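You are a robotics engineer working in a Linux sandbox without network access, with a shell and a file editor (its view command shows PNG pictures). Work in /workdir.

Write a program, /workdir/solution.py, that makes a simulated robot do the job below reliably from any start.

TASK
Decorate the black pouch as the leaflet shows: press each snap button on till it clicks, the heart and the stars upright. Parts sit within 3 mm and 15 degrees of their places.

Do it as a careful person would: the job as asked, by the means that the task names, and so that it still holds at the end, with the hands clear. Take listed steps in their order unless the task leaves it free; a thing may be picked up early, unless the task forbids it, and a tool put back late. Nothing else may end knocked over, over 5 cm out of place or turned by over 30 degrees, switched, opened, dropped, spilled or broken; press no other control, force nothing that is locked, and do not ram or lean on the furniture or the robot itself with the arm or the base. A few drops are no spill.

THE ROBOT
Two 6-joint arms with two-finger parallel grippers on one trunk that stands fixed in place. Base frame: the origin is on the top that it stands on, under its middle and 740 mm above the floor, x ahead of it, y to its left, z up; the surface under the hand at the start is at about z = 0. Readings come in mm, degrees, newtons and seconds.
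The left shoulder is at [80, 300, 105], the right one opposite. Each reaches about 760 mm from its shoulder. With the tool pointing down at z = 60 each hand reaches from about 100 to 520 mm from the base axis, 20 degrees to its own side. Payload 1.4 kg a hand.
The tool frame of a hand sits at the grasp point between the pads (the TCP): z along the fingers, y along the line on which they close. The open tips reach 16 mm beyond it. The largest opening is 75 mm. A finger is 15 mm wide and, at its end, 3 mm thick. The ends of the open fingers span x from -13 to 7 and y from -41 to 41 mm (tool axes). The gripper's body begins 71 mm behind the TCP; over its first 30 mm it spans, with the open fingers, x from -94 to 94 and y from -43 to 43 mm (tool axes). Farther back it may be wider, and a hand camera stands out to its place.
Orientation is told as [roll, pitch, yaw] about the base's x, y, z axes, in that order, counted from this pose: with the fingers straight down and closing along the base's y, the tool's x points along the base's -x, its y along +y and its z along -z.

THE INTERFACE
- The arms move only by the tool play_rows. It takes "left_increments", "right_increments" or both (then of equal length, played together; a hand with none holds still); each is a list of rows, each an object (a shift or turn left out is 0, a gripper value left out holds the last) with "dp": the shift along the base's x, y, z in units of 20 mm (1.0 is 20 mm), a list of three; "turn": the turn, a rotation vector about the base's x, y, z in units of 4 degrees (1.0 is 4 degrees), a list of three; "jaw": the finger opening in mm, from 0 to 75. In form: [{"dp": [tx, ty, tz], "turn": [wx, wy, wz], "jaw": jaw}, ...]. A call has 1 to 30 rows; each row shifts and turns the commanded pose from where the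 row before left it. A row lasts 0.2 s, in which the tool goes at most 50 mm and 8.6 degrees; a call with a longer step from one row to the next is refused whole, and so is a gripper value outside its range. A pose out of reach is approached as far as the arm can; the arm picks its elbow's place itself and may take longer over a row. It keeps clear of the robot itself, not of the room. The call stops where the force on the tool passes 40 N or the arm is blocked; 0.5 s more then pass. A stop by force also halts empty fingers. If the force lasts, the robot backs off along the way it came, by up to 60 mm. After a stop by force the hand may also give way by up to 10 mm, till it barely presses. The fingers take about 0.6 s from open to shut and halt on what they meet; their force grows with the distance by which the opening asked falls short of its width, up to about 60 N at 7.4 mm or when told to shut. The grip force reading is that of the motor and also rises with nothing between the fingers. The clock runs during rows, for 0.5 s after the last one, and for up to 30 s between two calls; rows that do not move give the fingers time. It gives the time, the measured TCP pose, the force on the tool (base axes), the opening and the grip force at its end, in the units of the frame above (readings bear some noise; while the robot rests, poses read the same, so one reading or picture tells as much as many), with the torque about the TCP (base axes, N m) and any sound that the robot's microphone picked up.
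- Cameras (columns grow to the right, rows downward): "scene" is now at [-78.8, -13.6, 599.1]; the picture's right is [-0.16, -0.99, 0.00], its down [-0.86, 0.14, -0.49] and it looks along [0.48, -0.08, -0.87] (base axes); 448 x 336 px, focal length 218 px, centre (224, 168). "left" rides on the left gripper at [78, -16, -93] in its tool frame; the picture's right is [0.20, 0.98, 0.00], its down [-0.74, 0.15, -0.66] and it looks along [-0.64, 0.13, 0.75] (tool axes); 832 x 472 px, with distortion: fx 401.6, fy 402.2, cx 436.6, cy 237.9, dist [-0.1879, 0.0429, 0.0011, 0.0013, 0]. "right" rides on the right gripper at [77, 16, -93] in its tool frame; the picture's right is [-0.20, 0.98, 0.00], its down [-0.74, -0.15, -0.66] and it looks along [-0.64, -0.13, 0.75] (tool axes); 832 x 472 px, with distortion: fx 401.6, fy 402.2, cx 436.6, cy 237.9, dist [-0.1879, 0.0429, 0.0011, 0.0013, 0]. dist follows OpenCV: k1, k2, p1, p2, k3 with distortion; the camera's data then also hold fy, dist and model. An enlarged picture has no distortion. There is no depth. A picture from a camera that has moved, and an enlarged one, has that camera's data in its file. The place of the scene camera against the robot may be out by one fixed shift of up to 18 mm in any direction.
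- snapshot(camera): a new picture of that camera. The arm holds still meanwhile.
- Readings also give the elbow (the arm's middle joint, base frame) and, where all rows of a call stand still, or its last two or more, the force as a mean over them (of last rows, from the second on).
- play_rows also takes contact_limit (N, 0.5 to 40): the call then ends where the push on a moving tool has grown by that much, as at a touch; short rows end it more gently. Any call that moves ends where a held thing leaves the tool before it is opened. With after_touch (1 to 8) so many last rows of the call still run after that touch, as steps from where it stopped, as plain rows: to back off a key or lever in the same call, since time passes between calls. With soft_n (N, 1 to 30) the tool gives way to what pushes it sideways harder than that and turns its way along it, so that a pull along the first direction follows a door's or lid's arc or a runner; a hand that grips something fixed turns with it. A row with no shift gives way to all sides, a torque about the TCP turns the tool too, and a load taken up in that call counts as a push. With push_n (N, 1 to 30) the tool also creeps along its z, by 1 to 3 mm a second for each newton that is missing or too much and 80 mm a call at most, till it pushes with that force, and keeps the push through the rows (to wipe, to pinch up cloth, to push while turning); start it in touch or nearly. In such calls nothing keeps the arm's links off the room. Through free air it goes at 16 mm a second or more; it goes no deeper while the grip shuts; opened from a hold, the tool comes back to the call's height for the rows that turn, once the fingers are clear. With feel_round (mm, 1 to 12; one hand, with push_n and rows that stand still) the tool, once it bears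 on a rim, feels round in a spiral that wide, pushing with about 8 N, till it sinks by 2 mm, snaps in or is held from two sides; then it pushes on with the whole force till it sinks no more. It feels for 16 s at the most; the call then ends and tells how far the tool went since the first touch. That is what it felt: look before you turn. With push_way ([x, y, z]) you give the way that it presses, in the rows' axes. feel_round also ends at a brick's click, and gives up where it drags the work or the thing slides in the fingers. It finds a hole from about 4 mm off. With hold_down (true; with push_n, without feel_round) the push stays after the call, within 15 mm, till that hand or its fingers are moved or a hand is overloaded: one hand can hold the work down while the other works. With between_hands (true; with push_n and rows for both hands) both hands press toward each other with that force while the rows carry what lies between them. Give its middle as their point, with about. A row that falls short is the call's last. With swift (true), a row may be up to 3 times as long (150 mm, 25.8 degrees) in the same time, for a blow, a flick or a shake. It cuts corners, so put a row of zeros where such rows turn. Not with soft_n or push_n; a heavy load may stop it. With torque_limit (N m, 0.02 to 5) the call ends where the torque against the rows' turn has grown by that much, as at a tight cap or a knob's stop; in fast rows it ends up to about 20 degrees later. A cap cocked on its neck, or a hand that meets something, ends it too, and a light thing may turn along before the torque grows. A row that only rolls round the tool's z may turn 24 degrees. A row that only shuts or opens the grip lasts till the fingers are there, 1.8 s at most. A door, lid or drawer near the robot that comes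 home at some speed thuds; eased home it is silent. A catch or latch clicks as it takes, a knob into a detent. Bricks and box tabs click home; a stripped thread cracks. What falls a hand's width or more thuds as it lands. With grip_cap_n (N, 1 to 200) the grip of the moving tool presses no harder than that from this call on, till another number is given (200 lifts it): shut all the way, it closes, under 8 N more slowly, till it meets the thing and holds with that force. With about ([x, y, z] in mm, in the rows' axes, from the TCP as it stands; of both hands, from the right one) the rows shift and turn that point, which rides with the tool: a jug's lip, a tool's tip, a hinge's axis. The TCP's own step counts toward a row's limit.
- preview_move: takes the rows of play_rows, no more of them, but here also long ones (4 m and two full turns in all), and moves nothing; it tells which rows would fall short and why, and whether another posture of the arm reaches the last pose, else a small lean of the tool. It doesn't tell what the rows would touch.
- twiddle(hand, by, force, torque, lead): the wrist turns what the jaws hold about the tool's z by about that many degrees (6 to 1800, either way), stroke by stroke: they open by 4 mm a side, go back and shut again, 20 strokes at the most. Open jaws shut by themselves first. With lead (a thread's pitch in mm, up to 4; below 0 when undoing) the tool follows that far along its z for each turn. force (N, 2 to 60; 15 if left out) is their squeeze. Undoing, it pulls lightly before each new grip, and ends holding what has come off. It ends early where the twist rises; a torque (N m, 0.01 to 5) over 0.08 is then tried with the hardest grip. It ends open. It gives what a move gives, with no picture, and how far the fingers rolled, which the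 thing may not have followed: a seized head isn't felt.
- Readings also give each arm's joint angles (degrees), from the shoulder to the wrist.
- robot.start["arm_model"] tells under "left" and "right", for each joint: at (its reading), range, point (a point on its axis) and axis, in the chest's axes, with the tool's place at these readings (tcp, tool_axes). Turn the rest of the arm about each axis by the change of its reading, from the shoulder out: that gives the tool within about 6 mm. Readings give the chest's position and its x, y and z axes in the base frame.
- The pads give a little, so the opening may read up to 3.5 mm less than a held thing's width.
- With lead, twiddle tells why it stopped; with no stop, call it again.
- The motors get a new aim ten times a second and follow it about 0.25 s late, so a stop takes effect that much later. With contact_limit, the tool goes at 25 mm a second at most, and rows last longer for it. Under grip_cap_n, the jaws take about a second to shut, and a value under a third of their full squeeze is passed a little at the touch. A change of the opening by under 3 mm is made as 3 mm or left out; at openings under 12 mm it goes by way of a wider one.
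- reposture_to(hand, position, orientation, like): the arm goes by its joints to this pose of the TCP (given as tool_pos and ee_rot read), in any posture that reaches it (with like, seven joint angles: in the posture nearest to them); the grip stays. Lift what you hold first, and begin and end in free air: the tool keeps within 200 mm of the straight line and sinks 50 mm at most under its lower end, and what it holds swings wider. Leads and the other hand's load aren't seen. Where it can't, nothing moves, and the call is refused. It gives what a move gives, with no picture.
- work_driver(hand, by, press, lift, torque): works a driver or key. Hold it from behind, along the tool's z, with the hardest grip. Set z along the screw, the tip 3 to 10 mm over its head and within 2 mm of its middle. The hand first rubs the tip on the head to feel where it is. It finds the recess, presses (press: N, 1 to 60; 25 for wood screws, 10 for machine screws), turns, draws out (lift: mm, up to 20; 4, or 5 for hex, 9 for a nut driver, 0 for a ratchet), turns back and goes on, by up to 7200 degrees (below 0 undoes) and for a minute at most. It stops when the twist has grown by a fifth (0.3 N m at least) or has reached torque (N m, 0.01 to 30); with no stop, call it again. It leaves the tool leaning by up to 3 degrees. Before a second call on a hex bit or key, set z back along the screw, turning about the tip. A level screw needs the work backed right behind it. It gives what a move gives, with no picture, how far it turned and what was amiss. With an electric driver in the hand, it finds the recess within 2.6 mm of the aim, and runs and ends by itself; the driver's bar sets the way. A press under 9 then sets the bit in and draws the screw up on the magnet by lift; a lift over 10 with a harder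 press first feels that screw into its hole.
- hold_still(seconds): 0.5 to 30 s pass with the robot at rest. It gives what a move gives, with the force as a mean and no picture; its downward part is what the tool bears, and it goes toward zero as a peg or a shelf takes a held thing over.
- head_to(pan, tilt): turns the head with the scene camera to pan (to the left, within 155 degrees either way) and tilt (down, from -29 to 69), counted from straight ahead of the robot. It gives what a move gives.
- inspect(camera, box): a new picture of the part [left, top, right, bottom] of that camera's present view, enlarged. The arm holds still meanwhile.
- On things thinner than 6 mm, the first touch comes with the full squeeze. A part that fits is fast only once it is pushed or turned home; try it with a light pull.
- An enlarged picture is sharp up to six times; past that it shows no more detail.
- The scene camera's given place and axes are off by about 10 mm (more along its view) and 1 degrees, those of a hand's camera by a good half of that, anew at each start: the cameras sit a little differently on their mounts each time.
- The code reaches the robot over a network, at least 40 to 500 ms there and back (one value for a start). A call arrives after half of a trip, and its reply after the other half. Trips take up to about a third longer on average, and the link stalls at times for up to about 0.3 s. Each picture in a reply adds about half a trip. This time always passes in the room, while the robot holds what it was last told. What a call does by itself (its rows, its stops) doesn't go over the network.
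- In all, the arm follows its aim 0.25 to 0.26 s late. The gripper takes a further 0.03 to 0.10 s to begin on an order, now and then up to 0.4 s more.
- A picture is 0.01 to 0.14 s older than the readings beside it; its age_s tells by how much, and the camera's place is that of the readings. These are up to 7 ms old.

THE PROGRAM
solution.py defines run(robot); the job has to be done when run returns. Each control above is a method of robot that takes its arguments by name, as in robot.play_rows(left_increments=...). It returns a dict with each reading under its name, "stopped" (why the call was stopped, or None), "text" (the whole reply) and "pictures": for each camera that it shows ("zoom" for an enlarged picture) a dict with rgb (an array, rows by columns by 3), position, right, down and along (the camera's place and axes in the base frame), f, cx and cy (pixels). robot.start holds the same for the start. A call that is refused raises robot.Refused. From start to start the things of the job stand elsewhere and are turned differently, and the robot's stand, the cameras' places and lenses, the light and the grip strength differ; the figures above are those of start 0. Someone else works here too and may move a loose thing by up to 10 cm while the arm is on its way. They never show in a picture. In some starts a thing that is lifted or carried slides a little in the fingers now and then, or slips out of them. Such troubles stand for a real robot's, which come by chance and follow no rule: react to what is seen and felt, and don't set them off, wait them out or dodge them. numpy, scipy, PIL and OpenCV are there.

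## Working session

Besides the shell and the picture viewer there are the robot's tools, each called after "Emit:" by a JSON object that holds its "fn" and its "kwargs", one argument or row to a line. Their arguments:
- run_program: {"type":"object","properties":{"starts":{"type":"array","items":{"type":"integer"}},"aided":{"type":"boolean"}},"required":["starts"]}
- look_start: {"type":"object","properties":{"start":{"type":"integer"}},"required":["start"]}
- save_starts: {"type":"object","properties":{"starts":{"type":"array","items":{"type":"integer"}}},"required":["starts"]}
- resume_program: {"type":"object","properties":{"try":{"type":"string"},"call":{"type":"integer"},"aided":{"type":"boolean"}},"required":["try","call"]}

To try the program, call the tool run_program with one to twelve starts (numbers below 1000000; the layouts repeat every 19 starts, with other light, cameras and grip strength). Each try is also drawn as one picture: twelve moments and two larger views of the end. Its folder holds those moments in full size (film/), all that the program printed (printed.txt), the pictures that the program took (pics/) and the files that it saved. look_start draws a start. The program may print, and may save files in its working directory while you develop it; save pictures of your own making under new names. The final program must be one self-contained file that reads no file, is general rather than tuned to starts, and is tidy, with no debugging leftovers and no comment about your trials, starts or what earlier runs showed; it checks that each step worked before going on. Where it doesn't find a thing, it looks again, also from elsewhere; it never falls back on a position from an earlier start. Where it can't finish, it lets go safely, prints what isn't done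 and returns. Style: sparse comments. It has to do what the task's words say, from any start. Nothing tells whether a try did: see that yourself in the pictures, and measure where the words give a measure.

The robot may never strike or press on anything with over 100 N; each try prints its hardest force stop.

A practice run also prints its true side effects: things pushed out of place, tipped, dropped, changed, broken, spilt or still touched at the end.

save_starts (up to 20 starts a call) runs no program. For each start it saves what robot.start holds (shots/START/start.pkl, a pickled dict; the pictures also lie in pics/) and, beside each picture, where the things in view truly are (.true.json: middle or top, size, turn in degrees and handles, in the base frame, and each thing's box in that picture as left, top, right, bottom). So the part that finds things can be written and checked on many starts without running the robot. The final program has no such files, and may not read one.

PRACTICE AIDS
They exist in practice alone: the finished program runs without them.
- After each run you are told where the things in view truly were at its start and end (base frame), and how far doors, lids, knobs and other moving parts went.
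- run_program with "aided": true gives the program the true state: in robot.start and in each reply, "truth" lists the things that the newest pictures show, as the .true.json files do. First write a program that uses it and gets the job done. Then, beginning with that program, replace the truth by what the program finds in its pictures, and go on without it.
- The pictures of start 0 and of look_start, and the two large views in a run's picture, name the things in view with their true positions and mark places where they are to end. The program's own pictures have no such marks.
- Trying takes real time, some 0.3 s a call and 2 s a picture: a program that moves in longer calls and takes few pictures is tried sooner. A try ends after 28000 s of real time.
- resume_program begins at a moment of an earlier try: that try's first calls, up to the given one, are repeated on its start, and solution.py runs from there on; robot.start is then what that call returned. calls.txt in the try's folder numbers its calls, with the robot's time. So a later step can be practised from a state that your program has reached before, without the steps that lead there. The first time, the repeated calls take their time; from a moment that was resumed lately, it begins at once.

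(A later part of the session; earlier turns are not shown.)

```bash
cd /workdir; cat src/a_geom.py src/c_finger.py src/d_button.py
```

```text
"""Press the ten snap buttons on to the pouch, in the leaflet's order."""
from collections import namedtuple
from contextlib import suppress

import cv2
import numpy as np
from scipy import ndimage
from scipy.optimize import least_squares
from scipy.spatial.transform import Rotation

UP = np.array([0.0, 0.0, 1.0])
SIDE = {"left": 1, "right": -1}


# ---------------------------------------------------------------- poses (4 x 4, mm and degrees)

def frame(rot=None, pos=(0, 0, 0)):
    pose = np.eye(4)
    if rot is not None:
        pose[:3, :3] = rot
    pose[:3, 3] = pos
    return pose


def turn(vector):
    return Rotation.from_rotvec(np.asarray(vector, float), degrees=True).as_matrix()


def turn_of(rot):
    return Rotation.from_matrix(rot[:3, :3]).as_rotvec(degrees=True)


def rx(a):
    c, s = np.cos(np.radians(a)), np.sin(np.radians(a))
    return np.array([[1, 0, 0], [0, c, -s], [0, s, c]])


def ry(a):
    c, s = np.cos(np.radians(a)), np.sin(np.radians(a))
    return np.array([[c, 0, s], [0, 1, 0], [-s, 0, c]])


def rz(a):
    c, s = np.cos(np.radians(a)), np.sin(np.radians(a))
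    return np.array([[c, -s, 0], [s, c, 0], [0, 0, 1]])


def inv(pose):
    return frame(pose[:3, :3].T, -pose[:3, :3].T @ pose[:3, 3])


def apply(pose, points):
    return np.asarray(points, float) @ pose[:3, :3].T + pose[:3, 3]


def nudge(x):
    return frame(turn(x[3:6]), x[:3])


def twist(pose):
    return np.r_[pose[:3, 3], turn_of(pose)]


def shifted(pose, by):
    return frame(pose[:3, :3], pose[:3, 3] + by)


def wrap(a, period=360.0):
    return (a + period / 2) % period - period / 2


def heading(v):
    return np.degrees(np.arctan2(v[1], v[0]))


def norm(v):
    return np.linalg.norm(v, axis=-1)


def unit(v):
    return v / np.maximum(norm(v), 1e-9)[..., None]


def angle(a, b):
    return np.degrees(np.arccos(np.clip(unit(a) @ unit(b), -1, 1)))


def align(a, b):
    """The shortest turn that takes direction a to b."""
    return turn(unit(np.cross(a, b)) * angle(a, b))


def circle(n):
    a = np.arange(n) * 2 * np.pi / n
    return np.c_[np.cos(a), np.sin(a), np.zeros(n)]


# ---------------------------------------------------------------- arm kinematics

DOWN = np.diag([-1.0, 1.0, -1.0])
UPPER, FORE, BEND, WRIST = 264.0, 252.3, 13.77, 74.0
TCP = np.array([44.0, 0.0, 166.3])


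def foot(hand):
    return np.array([60.0, 300.0 * SIDE[hand], 0.0])


def links(hand, q):
    """Shoulder, elbow, wrist, hand root and tool pose; q is azimuth, three pitches, sway and roll."""
    plane = rz(q[0])
    shoulder = foot(hand) + plane @ [20.0, 0, 105.0]
    elbow = shoulder + UPPER * plane @ ry(q[1])[:, 2]
    wrist = elbow + FORE * plane @ ry(q[1] + q[2] - BEND)[:, 2]
    root = wrist + WRIST * plane @ ry(q[1] + q[2] + q[3])[:, 2]
    rot = plane @ ry(q[1] + q[2] + q[3] - 180) @ rx(q[4]) @ rz(q[5]) @ DOWN
    return shoulder, elbow, wrist, root, frame(rot, root + rot @ TCP)


def tool_at(hand, q):
    return links(hand, q)[4]


def joints_for(hand, pose):
    """Joint angles for a tool pose, or None beyond the arm's length."""
    root = pose[:3, 3] - pose[:3, :3] @ TCP - foot(hand)
    azimuth = heading(root)
    m = rz(-azimuth) @ pose[:3, :3] @ DOWN
    pitch = np.degrees(np.arctan2(m[0, 2], m[2, 2]))
    sway = np.degrees(np.arcsin(np.clip(-m[1, 2], -1, 1)))
    roll = np.degrees(np.arctan2(m[1, 0], m[1, 1]))
    out, _, high = rz(-azimuth) @ root + WRIST * ry(pitch)[:, 2] - [20.0, 0, 105.0]
    span = np.hypot(out, high)
    if not 60 < span < UPPER + FORE - 2:
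        return None
    inner = np.degrees(np.arccos((UPPER ** 2 + span ** 2 - FORE ** 2) / (2 * UPPER * span)))
    fold = np.degrees(np.arccos((span ** 2 - UPPER ** 2 - FORE ** 2) / (2 * UPPER * FORE)))
    shoulder, elbow = np.degrees(np.arctan2(out, high)) - inner, fold + BEND
    return np.array([azimuth, shoulder, elbow, pitch + 180 - shoulder - elbow, sway, roll])


# ---------------------------------------------------------------- pictures

class View:
    """A picture; pose is the camera's, as read."""

    def __init__(self, pic):
        self.rgb = np.asarray(pic["rgb"], np.float32)
        self.grey = self.rgb.mean(2)
        axes = np.c_[pic["right"], pic["down"], pic["along"]]
        self.pose = frame(Rotation.from_matrix(axes).as_matrix(), pic["position"])
        self.f = np.array([pic["f"], pic.get("fy", pic["f"])], float)
        self.centre = np.array([pic["cx"], pic["cy"]], float) - 0.5
        self.dist = np.asarray(pic.get("dist", np.zeros(5)), float)
        self.size = np.array(self.grey.shape[::-1])

    def bend(self, x, y):
        k1, k2, p1, p2, k3 = self.dist
        r2 = x * x + y * y
        gain = 1 + r2 * (k1 + r2 * (k2 + r2 * k3))
        return np.stack([x * gain + 2 * p1 * x * y + p2 * (r2 + 2 * x * x),
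                         y * gain + 2 * p2 * x * y + p1 * (r2 + 2 * y * y)], -1)

    def project(self, points):
        """Pixels of points given in the camera's frame."""
        depth = np.maximum(points[..., 2], 1.0)
        return self.bend(points[..., 0] / depth, points[..., 1] / depth) * self.f + self.centre

    def rays(self, pixels):
        goal = (np.asarray(pixels, float) - self.centre) / self.f
        xy = goal.copy()
        for _ in range(25 if self.dist.any() else 0):
            xy += goal - self.bend(xy[..., 0], xy[..., 1])
        return np.concatenate([xy, np.ones_like(xy[..., :1])], -1)

    def shows(self, pixels, margin=2):
        return ((pixels >= margin) & (pixels <= self.size - 1 - margin)).all(-1)

    def sample(self, image, pixels):
        at = np.clip(pixels, -9, 9999).astype(np.float32)
        return cv2.remap(image, at[..., 0], at[..., 1], cv2.INTER_LINEAR, borderMode=cv2.BORDER_REPLICATE)


def on_plane(camera, rays, height):
    """Where rays of a camera meet the plane z = height of the frame that its pose is given in."""
    way = rays @ camera[:3, :3].T
    return camera[:3, 3] + way * ((height - camera[2, 3]) / np.minimum(way[..., 2:], -1e-6))


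def grid(middle, half, step, height):
    x = np.arange(-half[0], half[0] + step / 2, step) + middle[0]
    y = np.arange(-half[1], half[1] + step / 2, step) + middle[1]
    xx, yy = np.meshgrid(x, y)
    return np.dstack([xx, yy, np.full_like(xx, height)])


def peaks(profiles):
    """Place (in samples, between them too) and height of each row's maximum."""
    rows = np.arange(len(profiles))
    best = profiles.argmax(1)
    at = np.clip(best, 1, profiles.shape[1] - 2)
    a, b, c = (profiles[rows, at + k] for k in (-1, 0, 1))
    place = at + np.clip(0.5 * (a - c) / np.minimum(a - 2 * b + c, -1e-6), -1, 1)
    return place, np.where(best == at, b, 0)


def settle(misses, x, spread, sigma, rounds=5):
    """Robust least squares, with x held to zero within spread."""
    spread = np.asarray(spread, float)
    for _ in range(rounds):
        miss = misses(x)
        slope = np.array([misses(x + d) - miss for d in np.eye(len(x)) * 1e-3]).T * 1e3
        w = 1 / np.hypot(sigma, miss / 1.5)
        x = x - np.linalg.lstsq(np.r_[slope * w[:, None], np.diag(1 / spread)], np.r_[miss * w, x / spread], rcond=None)[0]
    return x


def find_edges(view, image, pose, points, normals, reach, least):
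    """Where the image falls most steeply along each outline normal, within reach (mm)."""
    local = apply(pose, points)
    scale = view.f[0] / local[:, 2].mean()
    step = max(0.5, reach * scale / 20)
    gap = max(2, int(round(0.25 * scale / step)))
    across = np.arange(-int(reach * scale / step) - gap - 1, int(reach * scale / step) + gap + 2) * step
    middle = view.project(local)
    pixels = middle[:, None] + across[:, None] * normals[:, None]
    profile = ndimage.gaussian_filter1d(view.sample(image, pixels), gap / 2, axis=1, mode="nearest")
    fall = profile[:, :-2 * gap] - profile[:, 2 * gap:]
    place, height = peaks(fall * (1 - 0.3 * (across[gap:-gap] / across[-gap - 1]) ** 2))
    found = middle + (across[gap] + place * step)[:, None] * normals
    return found, (height > least) & view.shows(found), scale


def fit_outline(view, image, pose, outline, reaches, spread, least, prior=None):
    """Move a thing (posed in the camera's frame) till its outline lies on edges. Gives the share that does."""
    prior = pose if prior is None else prior
    for reach in reaches:
        points, normals = outline(pose)
        if len(points) < 12:
            return pose, 0.0
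        found, seen, scale = find_edges(view, image, pose, points, normals, reach, least)
        if seen.sum() < 10:
            return pose, 0.0

        def misses(x):
            return ((view.project(apply(prior @ nudge(x), points[seen])) - found[seen]) * normals[seen]).sum(1) / scale

        x = settle(misses, twist(inv(prior) @ pose), spread, 0.2 * reach, 3)
        pose = prior @ nudge(x)
    return pose, (np.abs(misses(x)) < max(0.25, 0.8 / scale)).sum() / len(points)


def picture_normals(view, pose, points, along, outward):
    here = view.project(apply(pose, points))
    way = unit(view.project(apply(pose, points + 0.1 * along)) - here)
    normals = np.c_[way[:, 1], -way[:, 0]]
    out = view.project(apply(pose, points + 0.1 * outward)) - here
    return normals * np.where((normals * out).sum(1) < 0, -1, 1)[:, None]


# ---------------------------------------------------------------- the fingers (x, outward from the pad, z in the tool's frame)

TIP = 16.0
FINGER_END = np.array([(7, 0, 15.05), (7, 2.86, 15.9), (-3.8, 0, 15.05), (-3.8, 2.86, 15.9),
                       (7, 0, 0), (7, 5.6, 0), (-17.6, 0, 0), (-17.6, 5.6, 0)])
FINGER_ROOT = np.array([(7.5, 0, -9), (7.5, 8, -9), (8, 0, -45), (8, 28, -45), (-40, 0, -20), (-40, 12, -20)], float)


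def finger(corners, gap, side):
    return (corners + [0, gap / 2, 0]) * [1, side, 1]


def hull_of(pixels):
    return cv2.convexHull(pixels.astype(np.float32), returnPoints=False)[:, 0]


def finger_outline(view, tool, gap, sides=(-1, 1)):
    points, normals = [], []
    for side in sides:
        corners = finger(FINGER_END, gap, side)
        pixels = view.project(apply(tool, corners))
        hull = hull_of(pixels)
        for a, b in zip(hull, np.roll(hull, -1)):
            if max(corners[a, 2], corners[b, 2]) > 1:
                t = np.linspace(0.25, 0.75, 5) if abs(corners[a, 1] - corners[b, 1]) > 1 > abs(
                    corners[a, 2] - corners[b, 2]) else np.linspace(0.1, 0.9, 14)
                way = unit(pixels[b] - pixels[a])
                out = np.array([way[1], -way[0]])
                points.append(corners[a] + t[:, None] * (corners[b] - corners[a]))
                normals.append(np.tile(out * np.sign(out @ (pixels[a] - pixels.mean(0))), (len(t), 1)))
    return np.concatenate(points), np.concatenate(normals)


def behind_fingers(view, tool, gap, pixels, margin):
    """At which pixels a finger may hide, within margin (pixels), what lies between the pads."""
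    covered = np.zeros(len(pixels), bool)
    for side in (-1, 1):
        if side * inv(tool)[1, 3] < gap / 2 - 4:
            continue
        corners = view.project(apply(tool, finger(np.r_[FINGER_END, FINGER_ROOT], gap, side)))
        hull = corners[hull_of(corners)]
        way = unit(np.roll(hull, -1, 0) - hull)
        out = np.c_[way[:, 1], -way[:, 0]]
        out *= np.sign(((hull - hull.mean(0)) * out).sum(1))[:, None]
        covered |= (((pixels[:, None] - hull) * out).sum(2) < margin).all(1)
    return covered


def fit_fingers(view, tool, gap):
    """The tool's true pose in its camera's frame, from the fingertips against something light."""
    dark = -view.grey / np.percentile(view.grey, 70)
    scale = view.f[0] / norm(tool[:3, 3])
    shifts = grid((0, 0), (14, 14), 0.4, 0)[..., :2].reshape(-1, 1, 2) * scale
    tips, seen = [], []
    for side in (-1, 1):
        points, normals = finger_outline(view, tool, gap, [side])
        pixels = view.project(apply(tool, points)) + shifts
        step = view.sample(dark, pixels - 0.6 * scale * normals) - view.sample(dark, pixels + 0.6 * scale * normals)
        end = points[:, 2] > 15
        step = np.clip(step, -0.4, 0.4)
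        tips.append(finger(FINGER_END[0], gap, side))
        seen.append(view.project(apply(tool, tips[-1])) + shifts[(step.mean(1) + step[:, end].mean(1)).argmax(), 0])
    spread = [5, 5, 5, 0.6, 0.6, 0.6]
    x = settle(lambda x: (view.project(apply(tool @ nudge(x), tips)) - seen).ravel() / scale, np.zeros(6), spread, 0.5, 8)
    return fit_outline(view, dark, tool @ nudge(x), lambda pose: finger_outline(view, pose, gap),
                       (1.5, 1.0, 0.7), spread, 0.08, tool)


# ---------------------------------------------------------------- the buttons (origin at the stud's end, z through the face, y upright)

STUD, HEART_LEAN = 3.0, 18.0
MAT = np.array([0.82, 0.94, 1.0])
COLOURS = {"red": (352, 20, 0.45), "orange": (26, 15, 0.45), "yellow": (47, 14, 0.45), "green": (108, 34, 0.4),
           "teal": (176, 20, 0.52), "blue": (216, 22, 0.55), "purple": (263, 28, 0.36),
           "heart": (332, 20, 0.24), "star": (44, 26, 0.14)}


def hue_map(view, balance):
    hsv = cv2.cvtColor(view.rgb * balance.astype(np.float32), cv2.COLOR_RGB2HSV)
    return hsv[..., 0], hsv[..., 1] * hsv[..., 2] / (hsv[..., 2] + 25), hsv[..., 2]


def colour_map(hues, kind, strict=False):
    """The pixels that have a button's colour; strict leaves out the pale ones, such as wood."""
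    hue, width, least = COLOURS[kind]
    return (np.abs(wrap(hues[0] - hue)) < width) & (hues[1] > max(least, 0.42 * strict))


def chroma_map(view, kind):
    """How far each pixel leans toward a button's hue; unlike colour_map it keeps edges in their place."""
    way = np.cos(np.radians(COLOURS[kind][0] - np.array([0, 120, 240])))
    return cv2.GaussianBlur(view.rgb @ way.astype(np.float32), (0, 0), 0.8)


def mat_balance(view, camera, places):
    """Colour gains that take out a camera's cast, going by places where there is mostly mat."""
    pixels = view.project(apply(inv(camera), places))
    colours = view.sample(view.rgb, pixels[None])[0][view.shows(pixels)] + 6
    if len(colours) < 50:
        return np.ones(3)
    colours = colours[colours.sum(1) > 0.6 * np.percentile(colours.sum(1), 90)]
    blue = np.log(colours[:, 2] / colours[:, 0])
    gain = MAT / np.median(colours[np.abs(blue - np.percentile(blue, 70, method="nearest")) < 0.04], 0)
    return gain / gain.mean()


def tints(view, balance):
    """How much bluer and greener than the mat each pixel is, and its brightness, as logarithms."""
    r, g, b = np.log((cv2.GaussianBlur(view.rgb, (0, 0), 0.7) + 6) * balance / MAT).transpose(2, 0, 1)
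    return b - r, g - (r + b) / 2, (r + g + b) / 3


def mat_map(tint):
    tinted = (np.abs(tint[0] - 0.02) < 0.085) & (np.abs(tint[1]) < 0.04)
    return tinted & (tint[2] > np.percentile(tint[2][tinted], 75) - 0.9) if tinted.any() else tinted


def rings(outline, levels):
    return np.array([outline * [scale, scale, 0] + [0, 0, z] for scale, z in levels])


def ring_axes(ring):
    along = unit(np.roll(ring, -1, 0) - np.roll(ring, 1, 0))
    return along, np.cross(along, UP)


def stack_outline(view, pose, stack):
    """The silhouette of like rings, one over the other."""
    along, out = ring_axes(stack[0])
    normals = picture_normals(view, pose, stack[len(stack) // 2], along, out)
    level = (view.project(apply(pose, stack)) * normals).sum(-1).argmax(0)
    return stack[level, np.arange(len(level))], normals


class Shape:
    """layers holds (rings, coloured) from the stud up."""

    def __init__(self, layers, period, rim):
        self.layers, self.period = layers, period
        stud = rings(circle(8), [(2.8, 0)])[0]
        self.hull = np.concatenate([stud, *rings(rim, [(1, STUD)]), *(s.reshape(-1, 3) for s, _ in layers)])
        self.middle = np.array([0, 0, 8.0])

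    def draw(self, view, pose, low, scale, size):
        canvas = np.zeros((size, size), np.uint8)
        for stack, coloured in self.layers[::1 if inv(pose)[2, 3] > 8 else -1]:
            pixels = np.clip((view.project(apply(pose, stack)) - low) * scale * 16, -3e4, 3e4).astype(np.int32)
            if self.period == 0:
                cv2.fillConvexPoly(canvas, cv2.convexHull(pixels.reshape(-1, 2)), coloured, shift=4)
                continue
            for t in np.linspace(0, 1, 9):
                cv2.fillPoly(canvas, [(pixels[0] * (1 - t) + pixels[-1] * t).astype(np.int32)], coloured, shift=4)
        return canvas

    def outline(self, view, pose):
        points, normals = stack_outline(view, pose, self.layers[-1][0])
        if self.period:
            scale = 3 * pose[2, 3] / view.f[0]
            low = view.project(apply(pose, self.middle)) - 72 / scale
            beside = (view.project(apply(pose, points)) - low) * scale + 2.5 * normals
            keep = self.smooth & (view.sample(self.draw(view, pose, low, scale, 144), beside[None])[0] == 0)
            if self.period == 72:
                # Gold seen at a grazing angle mirrors the dark.
                facing = (ring_axes(self.layers[-1][0][0])[1] * unit(inv(pose)[:3, 3] - points)).sum(1)
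                keep &= (facing < 0) | (facing > 0.3)
            return points[keep], normals[keep]
        eye = inv(pose)[:3, 3]
        if eye[2] < 0.2 * norm(eye):
            points, normals = points[:0], normals[:0]
        for ring, way in zip(self.layers[1][0], (-1, 1)):
            along, out = ring_axes(ring)
            near = (out * unit(eye - ring)).sum(1) > 0.2
            if near.any():
                points = np.r_[points, ring[near]]
                normals = np.r_[normals, picture_normals(view, pose, ring[near], along[near], way * UP)]
        return points, normals


def round_shape(band=(5.35, 10.35), dome=(8.92, 11.45, 4.47)):
    radius, centre, height = dome
    cap = [(radius * np.cos(a), centre + height * np.sin(a)) for a in np.linspace(0.135, 1.35, 10)]
    ring = circle(64)
    return Shape([(rings(ring, [(10, STUD), (10, band[0])]), 0), (rings(ring, [(10.05, band[0]), (10.05, band[1])]), 1),
                  (rings(ring, [(10, band[1]), (10, centre)]), 0), (rings(ring, cap), 1)], 0, ring * 10)


def star_shape(outer=14.15, inner=6.8, levels=((1, 3.95), (1, 12.05), (0.96, 13.2))):
    corners = circle(10) @ rz(90).T * np.tile([outer, inner], 5)[:, None]
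    t = np.arange(8)[:, None] / 8
    ring = np.concatenate([a + t * (b - a) for a, b in zip(corners, np.roll(corners, -1, 0))])
    shape = Shape([(rings(ring, levels), 1)], 72, ring)
    shape.smooth = np.arange(80) % 8 > 0
    return shape


def heart_ring(width, height, lift):
    t = np.linspace(0, 2 * np.pi, 2000)
    curve = np.c_[-width * np.sin(t) ** 3, height * (13 * np.cos(t) - 5 * np.cos(2 * t) - 2 * np.cos(3 * t) - np.cos(4 * t)) / 16]
    length = np.r_[0, np.cumsum(norm(np.diff(curve, axis=0)))]
    at = np.arange(80) * length[-1] / 80
    return np.c_[np.interp(at, length, curve[:, 0]), np.interp(at, length, curve[:, 1]) + lift, np.zeros(80)]


def heart_shape(face=(12.95, 12.75, 2.5), levels=((1, 10.5), (0.91, 13.5))):
    body = heart_ring(13.6, 13.6, 2.1)
    shape = Shape([(rings(body, [(1, STUD), (1, 11.0)]), 0), (rings(heart_ring(*face), levels), 1)], 360, body)
    shape.smooth = np.abs(wrap(np.arange(80), 40)) > 2
    return shape


ROUND = round_shape()
SHAPES = {**dict.fromkeys(COLOURS, ROUND), "star": star_shape(), "heart": heart_shape()}


def lying_turns(shape, tipped):
    """Ways in which a button may lie on the table."""
    spins = np.arange(0, shape.period or 1, 12)
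    if not tipped:
        return [rz(spin) @ rx(-HEART_LEAN * (shape.period == 360)) for spin in spins]
    turns = [lean @ rz(spin) for lean in (np.eye(3), rx(180), *(turn(20 * way) for way in circle(10))) for spin in spins]
    return turns + [rz(a) @ rx(90) @ rz(spin) for a in range(0, 360, 15) for spin in spins[::3 if shape.period > 72 else 1]]


class Blob:
    """A patch of one colour in a picture, to be compared with a shape."""
    SIZE = 72

    def __init__(self, view, mask, depth):
        self.view = view
        self.middle = np.array([columns.mean(), rows.mean()])
        self.scale = self.SIZE / 54 * depth / view.f[0] / norm(view.rays(self.middle))
        self.low = self.middle - self.SIZE / 2 / self.scale
        self.pixels = grid((35.5, 35.5), (35.5, 35.5), 1, 0)[..., :2] / self.scale + self.low
        self.mask = view.sample(mask.astype(np.float32), self.pixels) > 0.5
        self.hidden = ~view.shows(self.pixels, 0)

    def draw(self, shape, pose):
        return (shape.draw(self.view, pose, self.low, self.scale, self.SIZE) > 0) & ~self.hidden

    def overlap(self, shape, pose):
        drawn = self.draw(shape, pose)
        return (drawn & self.mask).sum() / max(1, (drawn | (self.mask & ~self.hidden)).sum())

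    def centred(self, shape, pose):
        """The pose shifted so that the shape's picture has the blob's middle."""
        rows, columns = np.nonzero(self.draw(shape, pose))
        if len(rows) < 10:
            return pose
        off = np.diff(self.view.rays([np.array([columns.mean(), rows.mean()]) / self.scale + self.low, self.middle]), axis=0)[0]
        return shifted(pose, off * pose[2, 3])


def fit_button(view, image, shape, pose, spread, fingers=None, reaches=(1.5, 1.0, 0.6, 0.5), search=3.0):
    """Fit a shape to a chroma map. fingers is the tool in the camera's frame and its opening."""
    about = frame(None, shape.middle)

    def outline(at):
        at = at @ inv(about)
        points, normals = shape.outline(view, at)
        free = np.ones(len(points), bool)
        if fingers:
            free = ~behind_fingers(view, *fingers, view.project(apply(at, points)), 0.8 * view.f[0] / at[2, 3])
        return points[free] - shape.middle, normals[free]

    pose = pose @ about
    spread = np.r_[spread[:5], spread[5] if shape.period else 0.01]
    points, normals = outline(pose)
    if len(points) < 12:
        return pose @ inv(about), 0.0
    scale = view.f[0] / pose[2, 3]
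    shifts = grid((0, 0), (search, search), 0.4, 0).reshape(-1, 1, 3)
    pixels = view.project(apply(pose, points)) + shifts[..., :2] * scale
    steps = view.sample(image, pixels - 0.6 * scale * normals) - view.sample(image, pixels + 0.6 * scale * normals)
    best = (np.sign(steps) * np.sqrt(np.abs(steps))).mean(1).argmax()
    least = max(4.0, 0.08 * np.percentile(steps[best], 80))
    pose, share = fit_outline(view, image, shifted(pose, shifts[best, 0]), outline, reaches, spread, least)
    return pose @ inv(about), share


def measure_button(view, image, mask, shape, camera, floor=0.0, tipped=False):
    """The pose (in the camera's frame) of the button that a mask shows, and how well it fits, up to 1."""
    place = on_plane(camera, view.rays([columns.mean(), rows.mean()]), floor + 10)
    blob = Blob(view, mask, apply(inv(camera), place)[2])
    guesses = []
    for rot in lying_turns(shape, tipped):
        pose = blob.centred(shape, inv(camera) @ frame(rot, place - rot @ shape.middle))
        guesses.append((blob.overlap(shape, pose), pose))
    fits = []
    for _, pose in sorted(guesses, key=lambda guess: -guess[0])[:5]:
        pose, share = fit_button(view, image, shape, pose, [8, 8, 8, 2, 2, 6], reaches=(3, 2, 1.5, 1, 0.6, 0.5), search=1.6)
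        fits.append((0.5 * share + 0.5 * blob.overlap(shape, pose), pose))
    quality, pose = max(fits, key=lambda fit: fit[0])
    return pose, quality


def patches(image, close):
    """The labels of a colour map's patches, gaps of close pixels bridged, and the largest ones' labels."""
    solid = image.astype(np.uint8)
    size = 2 * int(close / 2) + 1
    joined = cv2.dilate(solid, cv2.getStructuringElement(cv2.MORPH_ELLIPSE, (size, size)))
    count, labels = cv2.connectedComponents(joined)
    labels *= solid
    areas = np.bincount(labels.ravel(), minlength=count)
    return labels, [k for k in 1 + np.argsort(-areas[1:])[:60] if areas[k] > 5]


def colour_spots(view, camera, image, height):
    """Place, area and breadth (mm, across the line of sight) of each patch, were it at that height."""
    labels, largest = patches(image, 1.5 * view.f[0] / camera[2, 3] + 1)
    boxes = ndimage.find_objects(labels)
    for k in largest:
        rows, columns = boxes[k - 1]
        pixels = np.argwhere(labels[rows, columns] == k)[:, ::-1] + [columns.start, rows.start]
        rays = view.rays(pixels.mean(0) + [(0, 0), (1, 0), (0, 1)])
        place = on_plane(camera, rays[0], height)
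        if norm(place - camera[:3, 3]) < 1300:
            axes = (unit(rays[1:]) - unit(rays[0])) * norm(place - camera[:3, 3])
            yield place, len(pixels) * norm(np.cross(*axes)), 2 * norm((pixels - pixels.mean(0)) @ axes).max()


def spot_buttons(view, camera, balance):
    """What may be buttons, as kind, place, likeness in size and the share of mat around it."""
    hues = hue_map(view, balance)
    mat = mat_map(tints(view, balance)).astype(np.float32)
    for kind in COLOURS:
        for strict in (False, True)[:1 + (kind == "star")]:
            for place, size, breadth in colour_spots(view, camera, colour_map(hues, kind, strict), 10):
                if 40 < size < 750 and breadth < 46:
                    around = view.project(apply(inv(camera), place * [1, 1, 0] + circle(24) * 30))
                    yield kind, place, np.exp(-0.5 * (np.log(size / 300) / 0.7) ** 2), view.sample(mat, around[None]).mean()
```

```bash
cd /workdir; cat src/e_pouch.py src/f_room.py
```

```text
# ---------------------------------------------------------------- the pouch (x right, y up as on the leaflet, z from the table)

RIM, RIM_Z, SOCKET_TOP = 9.05, 17.7, 18.0
SEAM_X, SEAM_Y, SEAM_Z = 98.0, -53.0, 14.4
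MARKS = 32


def beyond_pouch(pouch, place):
    return (np.abs(apply(inv(pouch), place)[:2] - (0, 5)) - (105, 65)).max()


def on_arc(degrees):
    return rz(degrees)[:2, 1] * 78.0 + [0, -30.0]


STEPS = [("heart", (0, 7.0)), ("star", (-28.0, -30.0)), ("star", (28.0, -30.0)),
         ("red", on_arc(75)), ("orange", on_arc(50)), ("yellow", on_arc(25)), ("green", on_arc(0)),
         ("teal", on_arc(-25)), ("blue", on_arc(-50)), ("purple", on_arc(-75))]
SOCKETS = np.array([[*place, SOCKET_TOP] for _, place in STEPS])


def seam_points():
    ys = np.arange(SEAM_Y + 3, 62, 1.5)
    xs = np.arange(-SEAM_X + 4, SEAM_X - 3, 1.5)
    points = [(s * SEAM_X, y, SEAM_Z) for s in (-1, 1) for y in ys] + [(x, SEAM_Y, SEAM_Z) for x in xs]
    normals = [(s, 0, 0) for s in (-1, 1) for _ in ys] + [(0, -1, 0)] * len(xs)
    return np.array(points), np.array(normals, float)


SEAM, SEAM_OUT = seam_points()
SEAM_SIDE = SEAM_OUT[:, 0] - 2


def ring_map(view, camera, points, step):
    """How much each point of a level grid looks like the middle of a socket."""
    pixels = view.project(apply(inv(camera), points))
    level = np.log(view.sample(view.grey, pixels) + 8)
    level = cv2.GaussianBlur(level, (0, 0), 0.6 / step)
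    gy, gx = np.gradient(level, step)
    gain = view.shows(pixels) / (np.hypot(gx, gy) + 0.08)
    offsets = grid((0, 0), (16, 16), step, 0)
    r = norm(offsets)
    band = np.exp(-0.5 * ((r - RIM) / 1.0) ** 2)
    kernel = (-unit(offsets) * (band / band.sum())[..., None]).astype(np.float32)
    return sum(cv2.filter2D((g * gain).astype(np.float32), -1, kernel[..., k]) for k, g in enumerate((gx, gy)))


def match_pattern(spots, weights, slack):
    """Best fits of the sockets' pattern to spots: (score, turn and scale, shift), as complex numbers."""
    z = spots[:, 0] + 1j * spots[:, 1]
    w = SOCKETS[:, 0] + 1j * SOCKETS[:, 1]
    i, j = np.triu_indices(len(z), 1)
    a, b = np.nonzero(~np.eye(len(w), dtype=bool))
    scale = (z[i] - z[j])[:, None] / (w[a] - w[b])
    pair, model = np.nonzero(np.abs(np.abs(scale) - 1) < slack)
    scale = scale[pair, model]
    shift = z[i[pair]] - scale * w[a[model]]
    miss = np.abs((scale[:, None] * w + shift[:, None])[..., None] - z)
    score = (weights * np.exp(-0.5 * (miss / 3.5) ** 2)).max(2).sum(1)
    fits = []
    for k in np.argsort(-score):
        if all(abs(shift[k] - s) > 8 or abs(scale[k] - c) > 0.15 for _, c, s in fits):
            fits.append((score[k], scale[k], shift[k]))
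            if len(fits) == 4:
                break
    return fits


def leather_marks(view, camera, bare, reach):
    """Rim and seam points seen near where a camera (posed in the pouch's frame) expects them:
    the points, their pixels, the normals in the picture, and the step that each belongs to."""
    ring = circle(MARKS)
    rims = (SOCKETS[bare, None] + ring * RIM + [0, 0, RIM_Z - SOCKET_TOP]).reshape(-1, 3)
    points = np.r_[rims, SEAM]
    normals = np.r_[np.tile(ring, (len(bare), 1)), SEAM_OUT]
    owner = np.r_[np.repeat(bare, len(ring)), SEAM_SIDE].astype(int)
    step = 0.2
    across = np.arange(-reach - 1, reach + 1.01, step)
    pixels = view.project(apply(inv(camera), points[:, None] + across[:, None] * normals[:, None]))
    grey = ndimage.gaussian_filter1d(view.sample(view.grey, pixels), 1.0, axis=1)
    floor = grey[:, -5:].mean(1, keepdims=True) + 10
    rim = (grey[:, 3:-7] - grey[:, 7:-3]) / floor
    seam = (grey[:, 5:-5] - np.maximum(grey[:, :-10], grey[:, 10:])) / floor
    place, height = peaks(np.where(owner[:, None] < 0, seam, rim))
    seen = view.shows(pixels).all(1) & (height > np.where(owner < 0, 0.35, 0.2))
    found = view.project(apply(inv(camera), points + (across[5] + place * step)[:, None] * normals))
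    normals = picture_normals(view, inv(camera), points, np.cross(UP, normals), normals)
    return points[seen], found[seen], normals[seen], owner[seen]


def seated_pose(step, spin):
    return frame(rz(spin), SOCKETS[step] - STUD * UP)


def button_marks(view, camera, step, spin, image, reach):
    """The same for the outline of a button that sits on its socket."""
    seat = seated_pose(step, spin)
    pose = inv(camera) @ seat
    if pose[2, 3] > 30 and view.shows(view.project(pose[:3, 3]), -40):
        points, normals = SHAPES[STEPS[step][0]].outline(view, pose)
        if len(points) > 12:
            some = np.linspace(0, len(points) - 1, MARKS).astype(int)
            found, seen, _ = find_edges(view, image, pose, points[some], normals[some], reach, 10.0)
            return apply(seat, points[some][seen]), found[seen], normals[some][seen], np.full(seen.sum(), step)
    return np.zeros((0, 3)), np.zeros((0, 2)), np.zeros((0, 2)), np.zeros(0, int)


def swayed(camera, x):
    pivot = frame(None, (0, 0, 150.0))
    return camera @ pivot @ nudge(x) @ inv(pivot)


def fit_pouch(view, camera, seated, reaches=(3.0, 2.0, 1.2, 1.0), spread=(6, 6, 6, 2, 2, 2)):
    """Refine a camera's pose in the pouch's frame; seated holds the turn of each button that is on.
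    Gives a quality, the pose and the share of each socket or button that fits."""
    bare = [step for step in range(len(STEPS)) if step not in seated]
    images = {step: chroma_map(view, STEPS[step][0]) for step in seated}
    x = np.zeros(6)
    for reach in reaches:
        marks = [leather_marks(view, swayed(camera, x), bare, reach)]
        marks += [button_marks(view, swayed(camera, x), step, seated[step], images[step], reach) for step in seated]
        points, found, normals, owner = (np.concatenate(part) for part in zip(*marks))
        if len(points) < 25:
            return 0.0, camera, np.zeros(len(STEPS))
        scale = view.f[0] / apply(inv(camera), points)[:, 2]

        def misses(x):
            return ((view.project(apply(inv(swayed(camera, x)), points)) - found) * normals).sum(1) / scale

        x = settle(misses, x, spread, 0.25 * reach, 4)
    shares = np.bincount(3 + owner[np.abs(misses(x)) < 0.38], minlength=3 + len(STEPS)) / MARKS
    seams, shares = shares[:3], shares[3:]
    return np.clip(shares - 0.3, 0, 0.5).sum() * 2 + np.minimum(seams, 0.7).sum(), swayed(camera, x), shares


def search_pouch(view, camera, balance, middle, half, seated):
    """Look for the pouch in a part of the table; gives what fit_pouch gives."""
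    points = grid(middle, (half, half), 1.0, SOCKET_TOP)
    rings = ring_map(view, camera, points, 1.0)
    top = (rings == ndimage.maximum_filter(rings, 15)) & (rings > 0.12)
    order = np.argsort(-rings[top])[:26]
    spots, weights = points[top][order], rings[top][order]
    hues = hue_map(view, balance)
    for kind in {STEPS[step][0] for step in seated}:
        for place, size, _ in colour_spots(view, camera, colour_map(hues, kind), SOCKET_TOP + 8):
            if 80 < size < 700 and norm(place[:2] - middle) < 1.4 * half:
                spots, weights = np.r_[spots, [place]], np.r_[weights, 0.4]
    best = 0.0, camera, np.zeros(len(STEPS))
    if len(spots) < 2:
        return best
    rays = apply(inv(camera), spots)
    for _, scale, shift in match_pattern(spots, weights, 0.12):
        guess = inv(frame(rz(np.degrees(np.angle(scale))), (shift.real, shift.imag, 0))) @ camera
        guess[:3, 3] = (guess[:3, 3] - UP * SOCKET_TOP) / abs(scale) + UP * SOCKET_TOP
        x = np.zeros(6)
        for reach in (7, 7, 5):
            apart = norm((on_plane(swayed(guess, x), rays, spots[:, 2:]) - SOCKETS[:, None])[..., :2])
            near = apart.min(1) < reach
            which = apart.argmin(1)[near]
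            x = settle(lambda x: (on_plane(swayed(guess, x), rays[which], spots[which, 2:]) - SOCKETS[near])[:, :2].ravel(),
                       x, (15, 15, 15, 4, 4, 4), 1.0, 3)
        fit = fit_pouch(view, swayed(guess, x), seated, (3.0, 3.0, 2.0, 1.2, 1.0), (12, 12, 12, 4, 4, 4))
        best = max(best, fit, key=lambda fit: fit[0])
    return best


# ---------------------------------------------------------------- the table, and what the arms must keep clear of

JOINT_RANGE = {"left": np.array([(-173, 148), (-88, 118), (2, 175), (-88, 88), (-88, 88), (-118, 118)]),
               "right": np.array([(-148, 173), (-88, 118), (2, 175), (-88, 88), (-88, 88), (-118, 118)])}
LEAFLET_HALF, LEAFLET_DEPTH, LEAFLET_TOP, LEAFLET_LEAN = 210.0, 193.0, 265.0, np.radians(20)
HAND_BALLS = np.array([(-79, 28, -87, 16), (-79, -28, -87, 16), (-5, 28, -87, 16), (-5, -28, -87, 16),
                       (-44, 0, -108, 38), (-44, 0, -155, 38), (-40, 0, -55, 18)], float)
GUARD_BALLS = np.array([(85, -19, -119, 17), (-36, 0, -155, 37), (-71, 45, -65, 25), (-71, -45, -65, 25),
                        (-8, 48, -60, 23), (-8, -48, -60, 23), (0, 39, -2, 12), (0, -39, -2, 12)], float)
POLE = [([(8, 0, 81), (-121, 0, 371)], 23), ([(0, 0, 29), (-6, 0, 35)], 52)]
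CELL = 5.0


def bulk(hand, q, gap):
    """Balls that cover the hand and the wrist, as centres and radii; the last two are the fingertips."""
    _, _, wrist, root, tool = links(hand, q)
    balls = np.r_[HAND_BALLS, [(78, -16 * SIDE[hand], -93, 20), (-12, gap / 2 + 6, -35, 18), (-12, -gap / 2 - 6, -35, 18),
                               (0, gap / 2, 8, 9), (0, -gap / 2, 8, 9)]]
    motor = root + 58 * rz(q[0]) @ ry(q[1:4].sum() - 180)[:, 0]
    return np.r_[[wrist, motor], apply(tool, balls[:, :3])], np.r_[45, 35, balls[:, 3]]


def from_rod(points, a, b):
    t = np.clip((points - a) @ (b - a) / ((b - a) @ (b - a)), 0, 1)
    return norm(points - a - t[:, None] * (b - a))


def self_clearance(hand, q):
    """The room between a hand and the robot's own parts, as far as the arm insists on it."""
    shoulder, elbow, wrist, root, tool = links(hand, q)
    motor = root + rz(q[0]) @ ry(q[1:4].sum() - 180) @ [80, 0, -7]
    centres = np.r_[apply(tool, GUARD_BALLS[:, :3] * [1, SIDE[hand], 1]), [motor], np.linspace(wrist, elbow, 6)[:4]]
    radii = np.r_[GUARD_BALLS[:, 3], 27, 56, 39, 39, 39]
    plate = foot(hand) + [(0, -71, 42), (0, 71, 42)]
    gaps = [from_rod(centres, *np.array(ends)) - radii - r for ends, r in ((plate, 41), *POLE)]
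    return min(np.min(gaps), (from_rod(centres, shoulder, elbow) - radii - 45)[:-4].min())


def skeleton(hand, q):
    """Balls that cover a whole arm."""
    shoulder, elbow, wrist, root, _ = links(hand, q)
    centres, radii = bulk(hand, q, 75)
    rods = np.r_[np.linspace(foot(hand), shoulder, 4), np.linspace(shoulder, elbow, 9), np.linspace(elbow, wrist, 9), [root]]
    return np.r_[rods, centres], np.r_[np.full(len(rods), 48.0), radii]


def robot_mask(view, joints):
    """The pixels of a scene picture that the arms and the camera's pole may cover."""
    mask = np.zeros(view.grey.shape, np.uint8)
    parts = [(np.linspace((0, 0, 0), (-95, 0, 380), 16), np.r_[42, np.full(15, 16.0)])]
    for hand, q in joints.items():
        parts += [skeleton(hand, q), (foot(hand) + np.outer([-70, -35, 35, 70], (0, 1, 0)), np.full(4, 40.0))]
    for centres, radii in parts:
        for point, radius in zip(apply(inv(view.pose), centres), radii):
            if point[2] > 80:
                middle = np.clip(view.project(point), -9999, 9999).astype(int).tolist()
                cv2.circle(mask, middle, int((radius + 16) * view.f[0] * norm(point) / point[2] ** 2), 1, -1)
    return mask > 0


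class Room:
    """A map of the table from the scene camera, with the leaflet and the wall behind it."""

    def __init__(self):
        self.cells = grid((250, 0), (900, 900), CELL, 0)
        self.seen, self.mat, self.pale, self.dark = np.zeros((4, *self.cells.shape[:2]), bool)
        self.table = np.ones_like(self.mat)
        self.open = self.wide_open = np.zeros(self.mat.shape)
        self.leaflet = self.wall = None

    def at(self, layer, points):
        index = np.rint((np.asarray(points)[..., :2] - self.cells[0, 0, :2]) / CELL).astype(int)
        index = np.clip(index, 0, len(self.cells) - 1)
        return layer[index[..., 1], index[..., 0]]

    def add(self, view, balance, hidden):
        local = apply(inv(view.pose), self.cells)
        pixels = view.project(local)
        tint = tints(view, balance)
        mat = mat_map(tint)
        level = tint[2] - np.median(tint[2][mat] if mat.any() else tint[2])
        seen = view.shows(pixels) & (local[..., 2] > 50) & (view.sample(hidden.astype(np.float32), pixels) == 0)
        pale = ~mat & (level > -0.7) & (np.abs(tint[0] + 0.2) < 0.13)
        self.seen |= seen
        for layer, image in ((self.mat, mat), (self.pale, pale), (self.dark, level < -0.85)):
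            layer[seen] = view.sample(image.astype(np.float32), pixels)[seen] > 0.5
        large = ndimage.binary_opening(self.seen & ~self.mat, np.ones((9, 9)))
        self.open = ndimage.distance_transform_edt(self.mat) * CELL
        self.wide_open = ndimage.distance_transform_edt(~large) * CELL

    def find_bounds(self):
        """Find the mat's outline, then the leaflet's foot within it, then the wall."""
        solid = cv2.morphologyEx(self.mat.astype(np.uint8), cv2.MORPH_OPEN, np.ones((7, 7)))
        count, labels = cv2.connectedComponents(cv2.dilate(solid, np.ones((25, 25))))
        if count < 2:
            return False
        solid = (solid > 0) & (labels == 1 + np.bincount(labels[solid > 0])[1:].argmax())
        hull = cv2.convexHull(cv2.findNonZero(solid.astype(np.uint8)))
        self.table = cv2.fillConvexPoly(np.zeros(solid.shape, np.uint8), hull, 1) > 0
        inner = ndimage.distance_transform_edt(self.table) * CELL > 45
        level = np.select([self.pale, self.mat, self.seen], [1, -1, -0.5], 0).astype(np.float32)
        best = 0.25, None
        for way in np.arange(-90, 90.1, 1.5):
            points = grid((450, 0), (350, 800), CELL, 0) @ rz(way).T
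            strip = cv2.blur(self.at(level, points), (3, int(2 * LEAFLET_HALF / CELL) + 1))
            step = (strip[:, 4:] - strip[:, :-4]) / 2 * self.at(inner, points[:, 2:-2])
            k = np.unravel_index(step.argmax(), step.shape)
            if step[k] > best[0]:
                best = step[k], frame(rz(way), points[:, 2:-2][k])
        if best[1] is None:
            return False
        self.leaflet = best[1]
        ways = [self.leaflet[:3, :3] @ rz(a)[:, 0] for a in np.arange(-16, 16.1, 1)]
        depths = [self.cells[solid] @ way for way in ways]
        k = np.argmax([(depth > depth.max() - 15).sum() for depth in depths])
        self.wall = ways[k], max(depths[k].max(), self.leaflet[:3, 3] @ ways[k] + LEAFLET_DEPTH)
        return True

    def clearance(self, centres, radii):
        if self.leaflet is None:
            return np.inf
        x, y, z = apply(inv(self.leaflet), centres).T
        face = (np.abs(x - LEAFLET_DEPTH / 2) - LEAFLET_DEPTH / 2) * np.cos(LEAFLET_LEAN) + z * np.sin(LEAFLET_LEAN)
        gaps = np.c_[face, np.abs(y) - LEAFLET_HALF - 10, z - LEAFLET_TOP]
        leaflet = norm(np.maximum(gaps, 0)) + np.minimum(gaps.max(1), 0)
        return (np.minimum(leaflet, self.wall[1] - 15 - centres @ self.wall[0]) - radii).min()

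    def open_table(self, place):
        """Whether a place that a camera sees is on the table and not a picture on the leaflet."""
        if self.leaflet is None:
            return True
        x, y, _ = apply(inv(self.leaflet), place)
        return place @ self.wall[0] < self.wall[1] and not (x > 0 and abs(y) < LEAFLET_HALF + 5 + 0.45 * x)

    def dark_places(self):
        """Where the pouch may be, the likeliest first."""
        share = cv2.blur((self.dark & self.table).astype(np.float32), (21, 21))
        share = cv2.GaussianBlur(share, (0, 0), 5)
        top = (share == ndimage.maximum_filter(share, 25)) & (share > 0.25)
        return [place for place in self.cells[top][np.argsort(-share[top])] if self.open_table(place)][:4]
```

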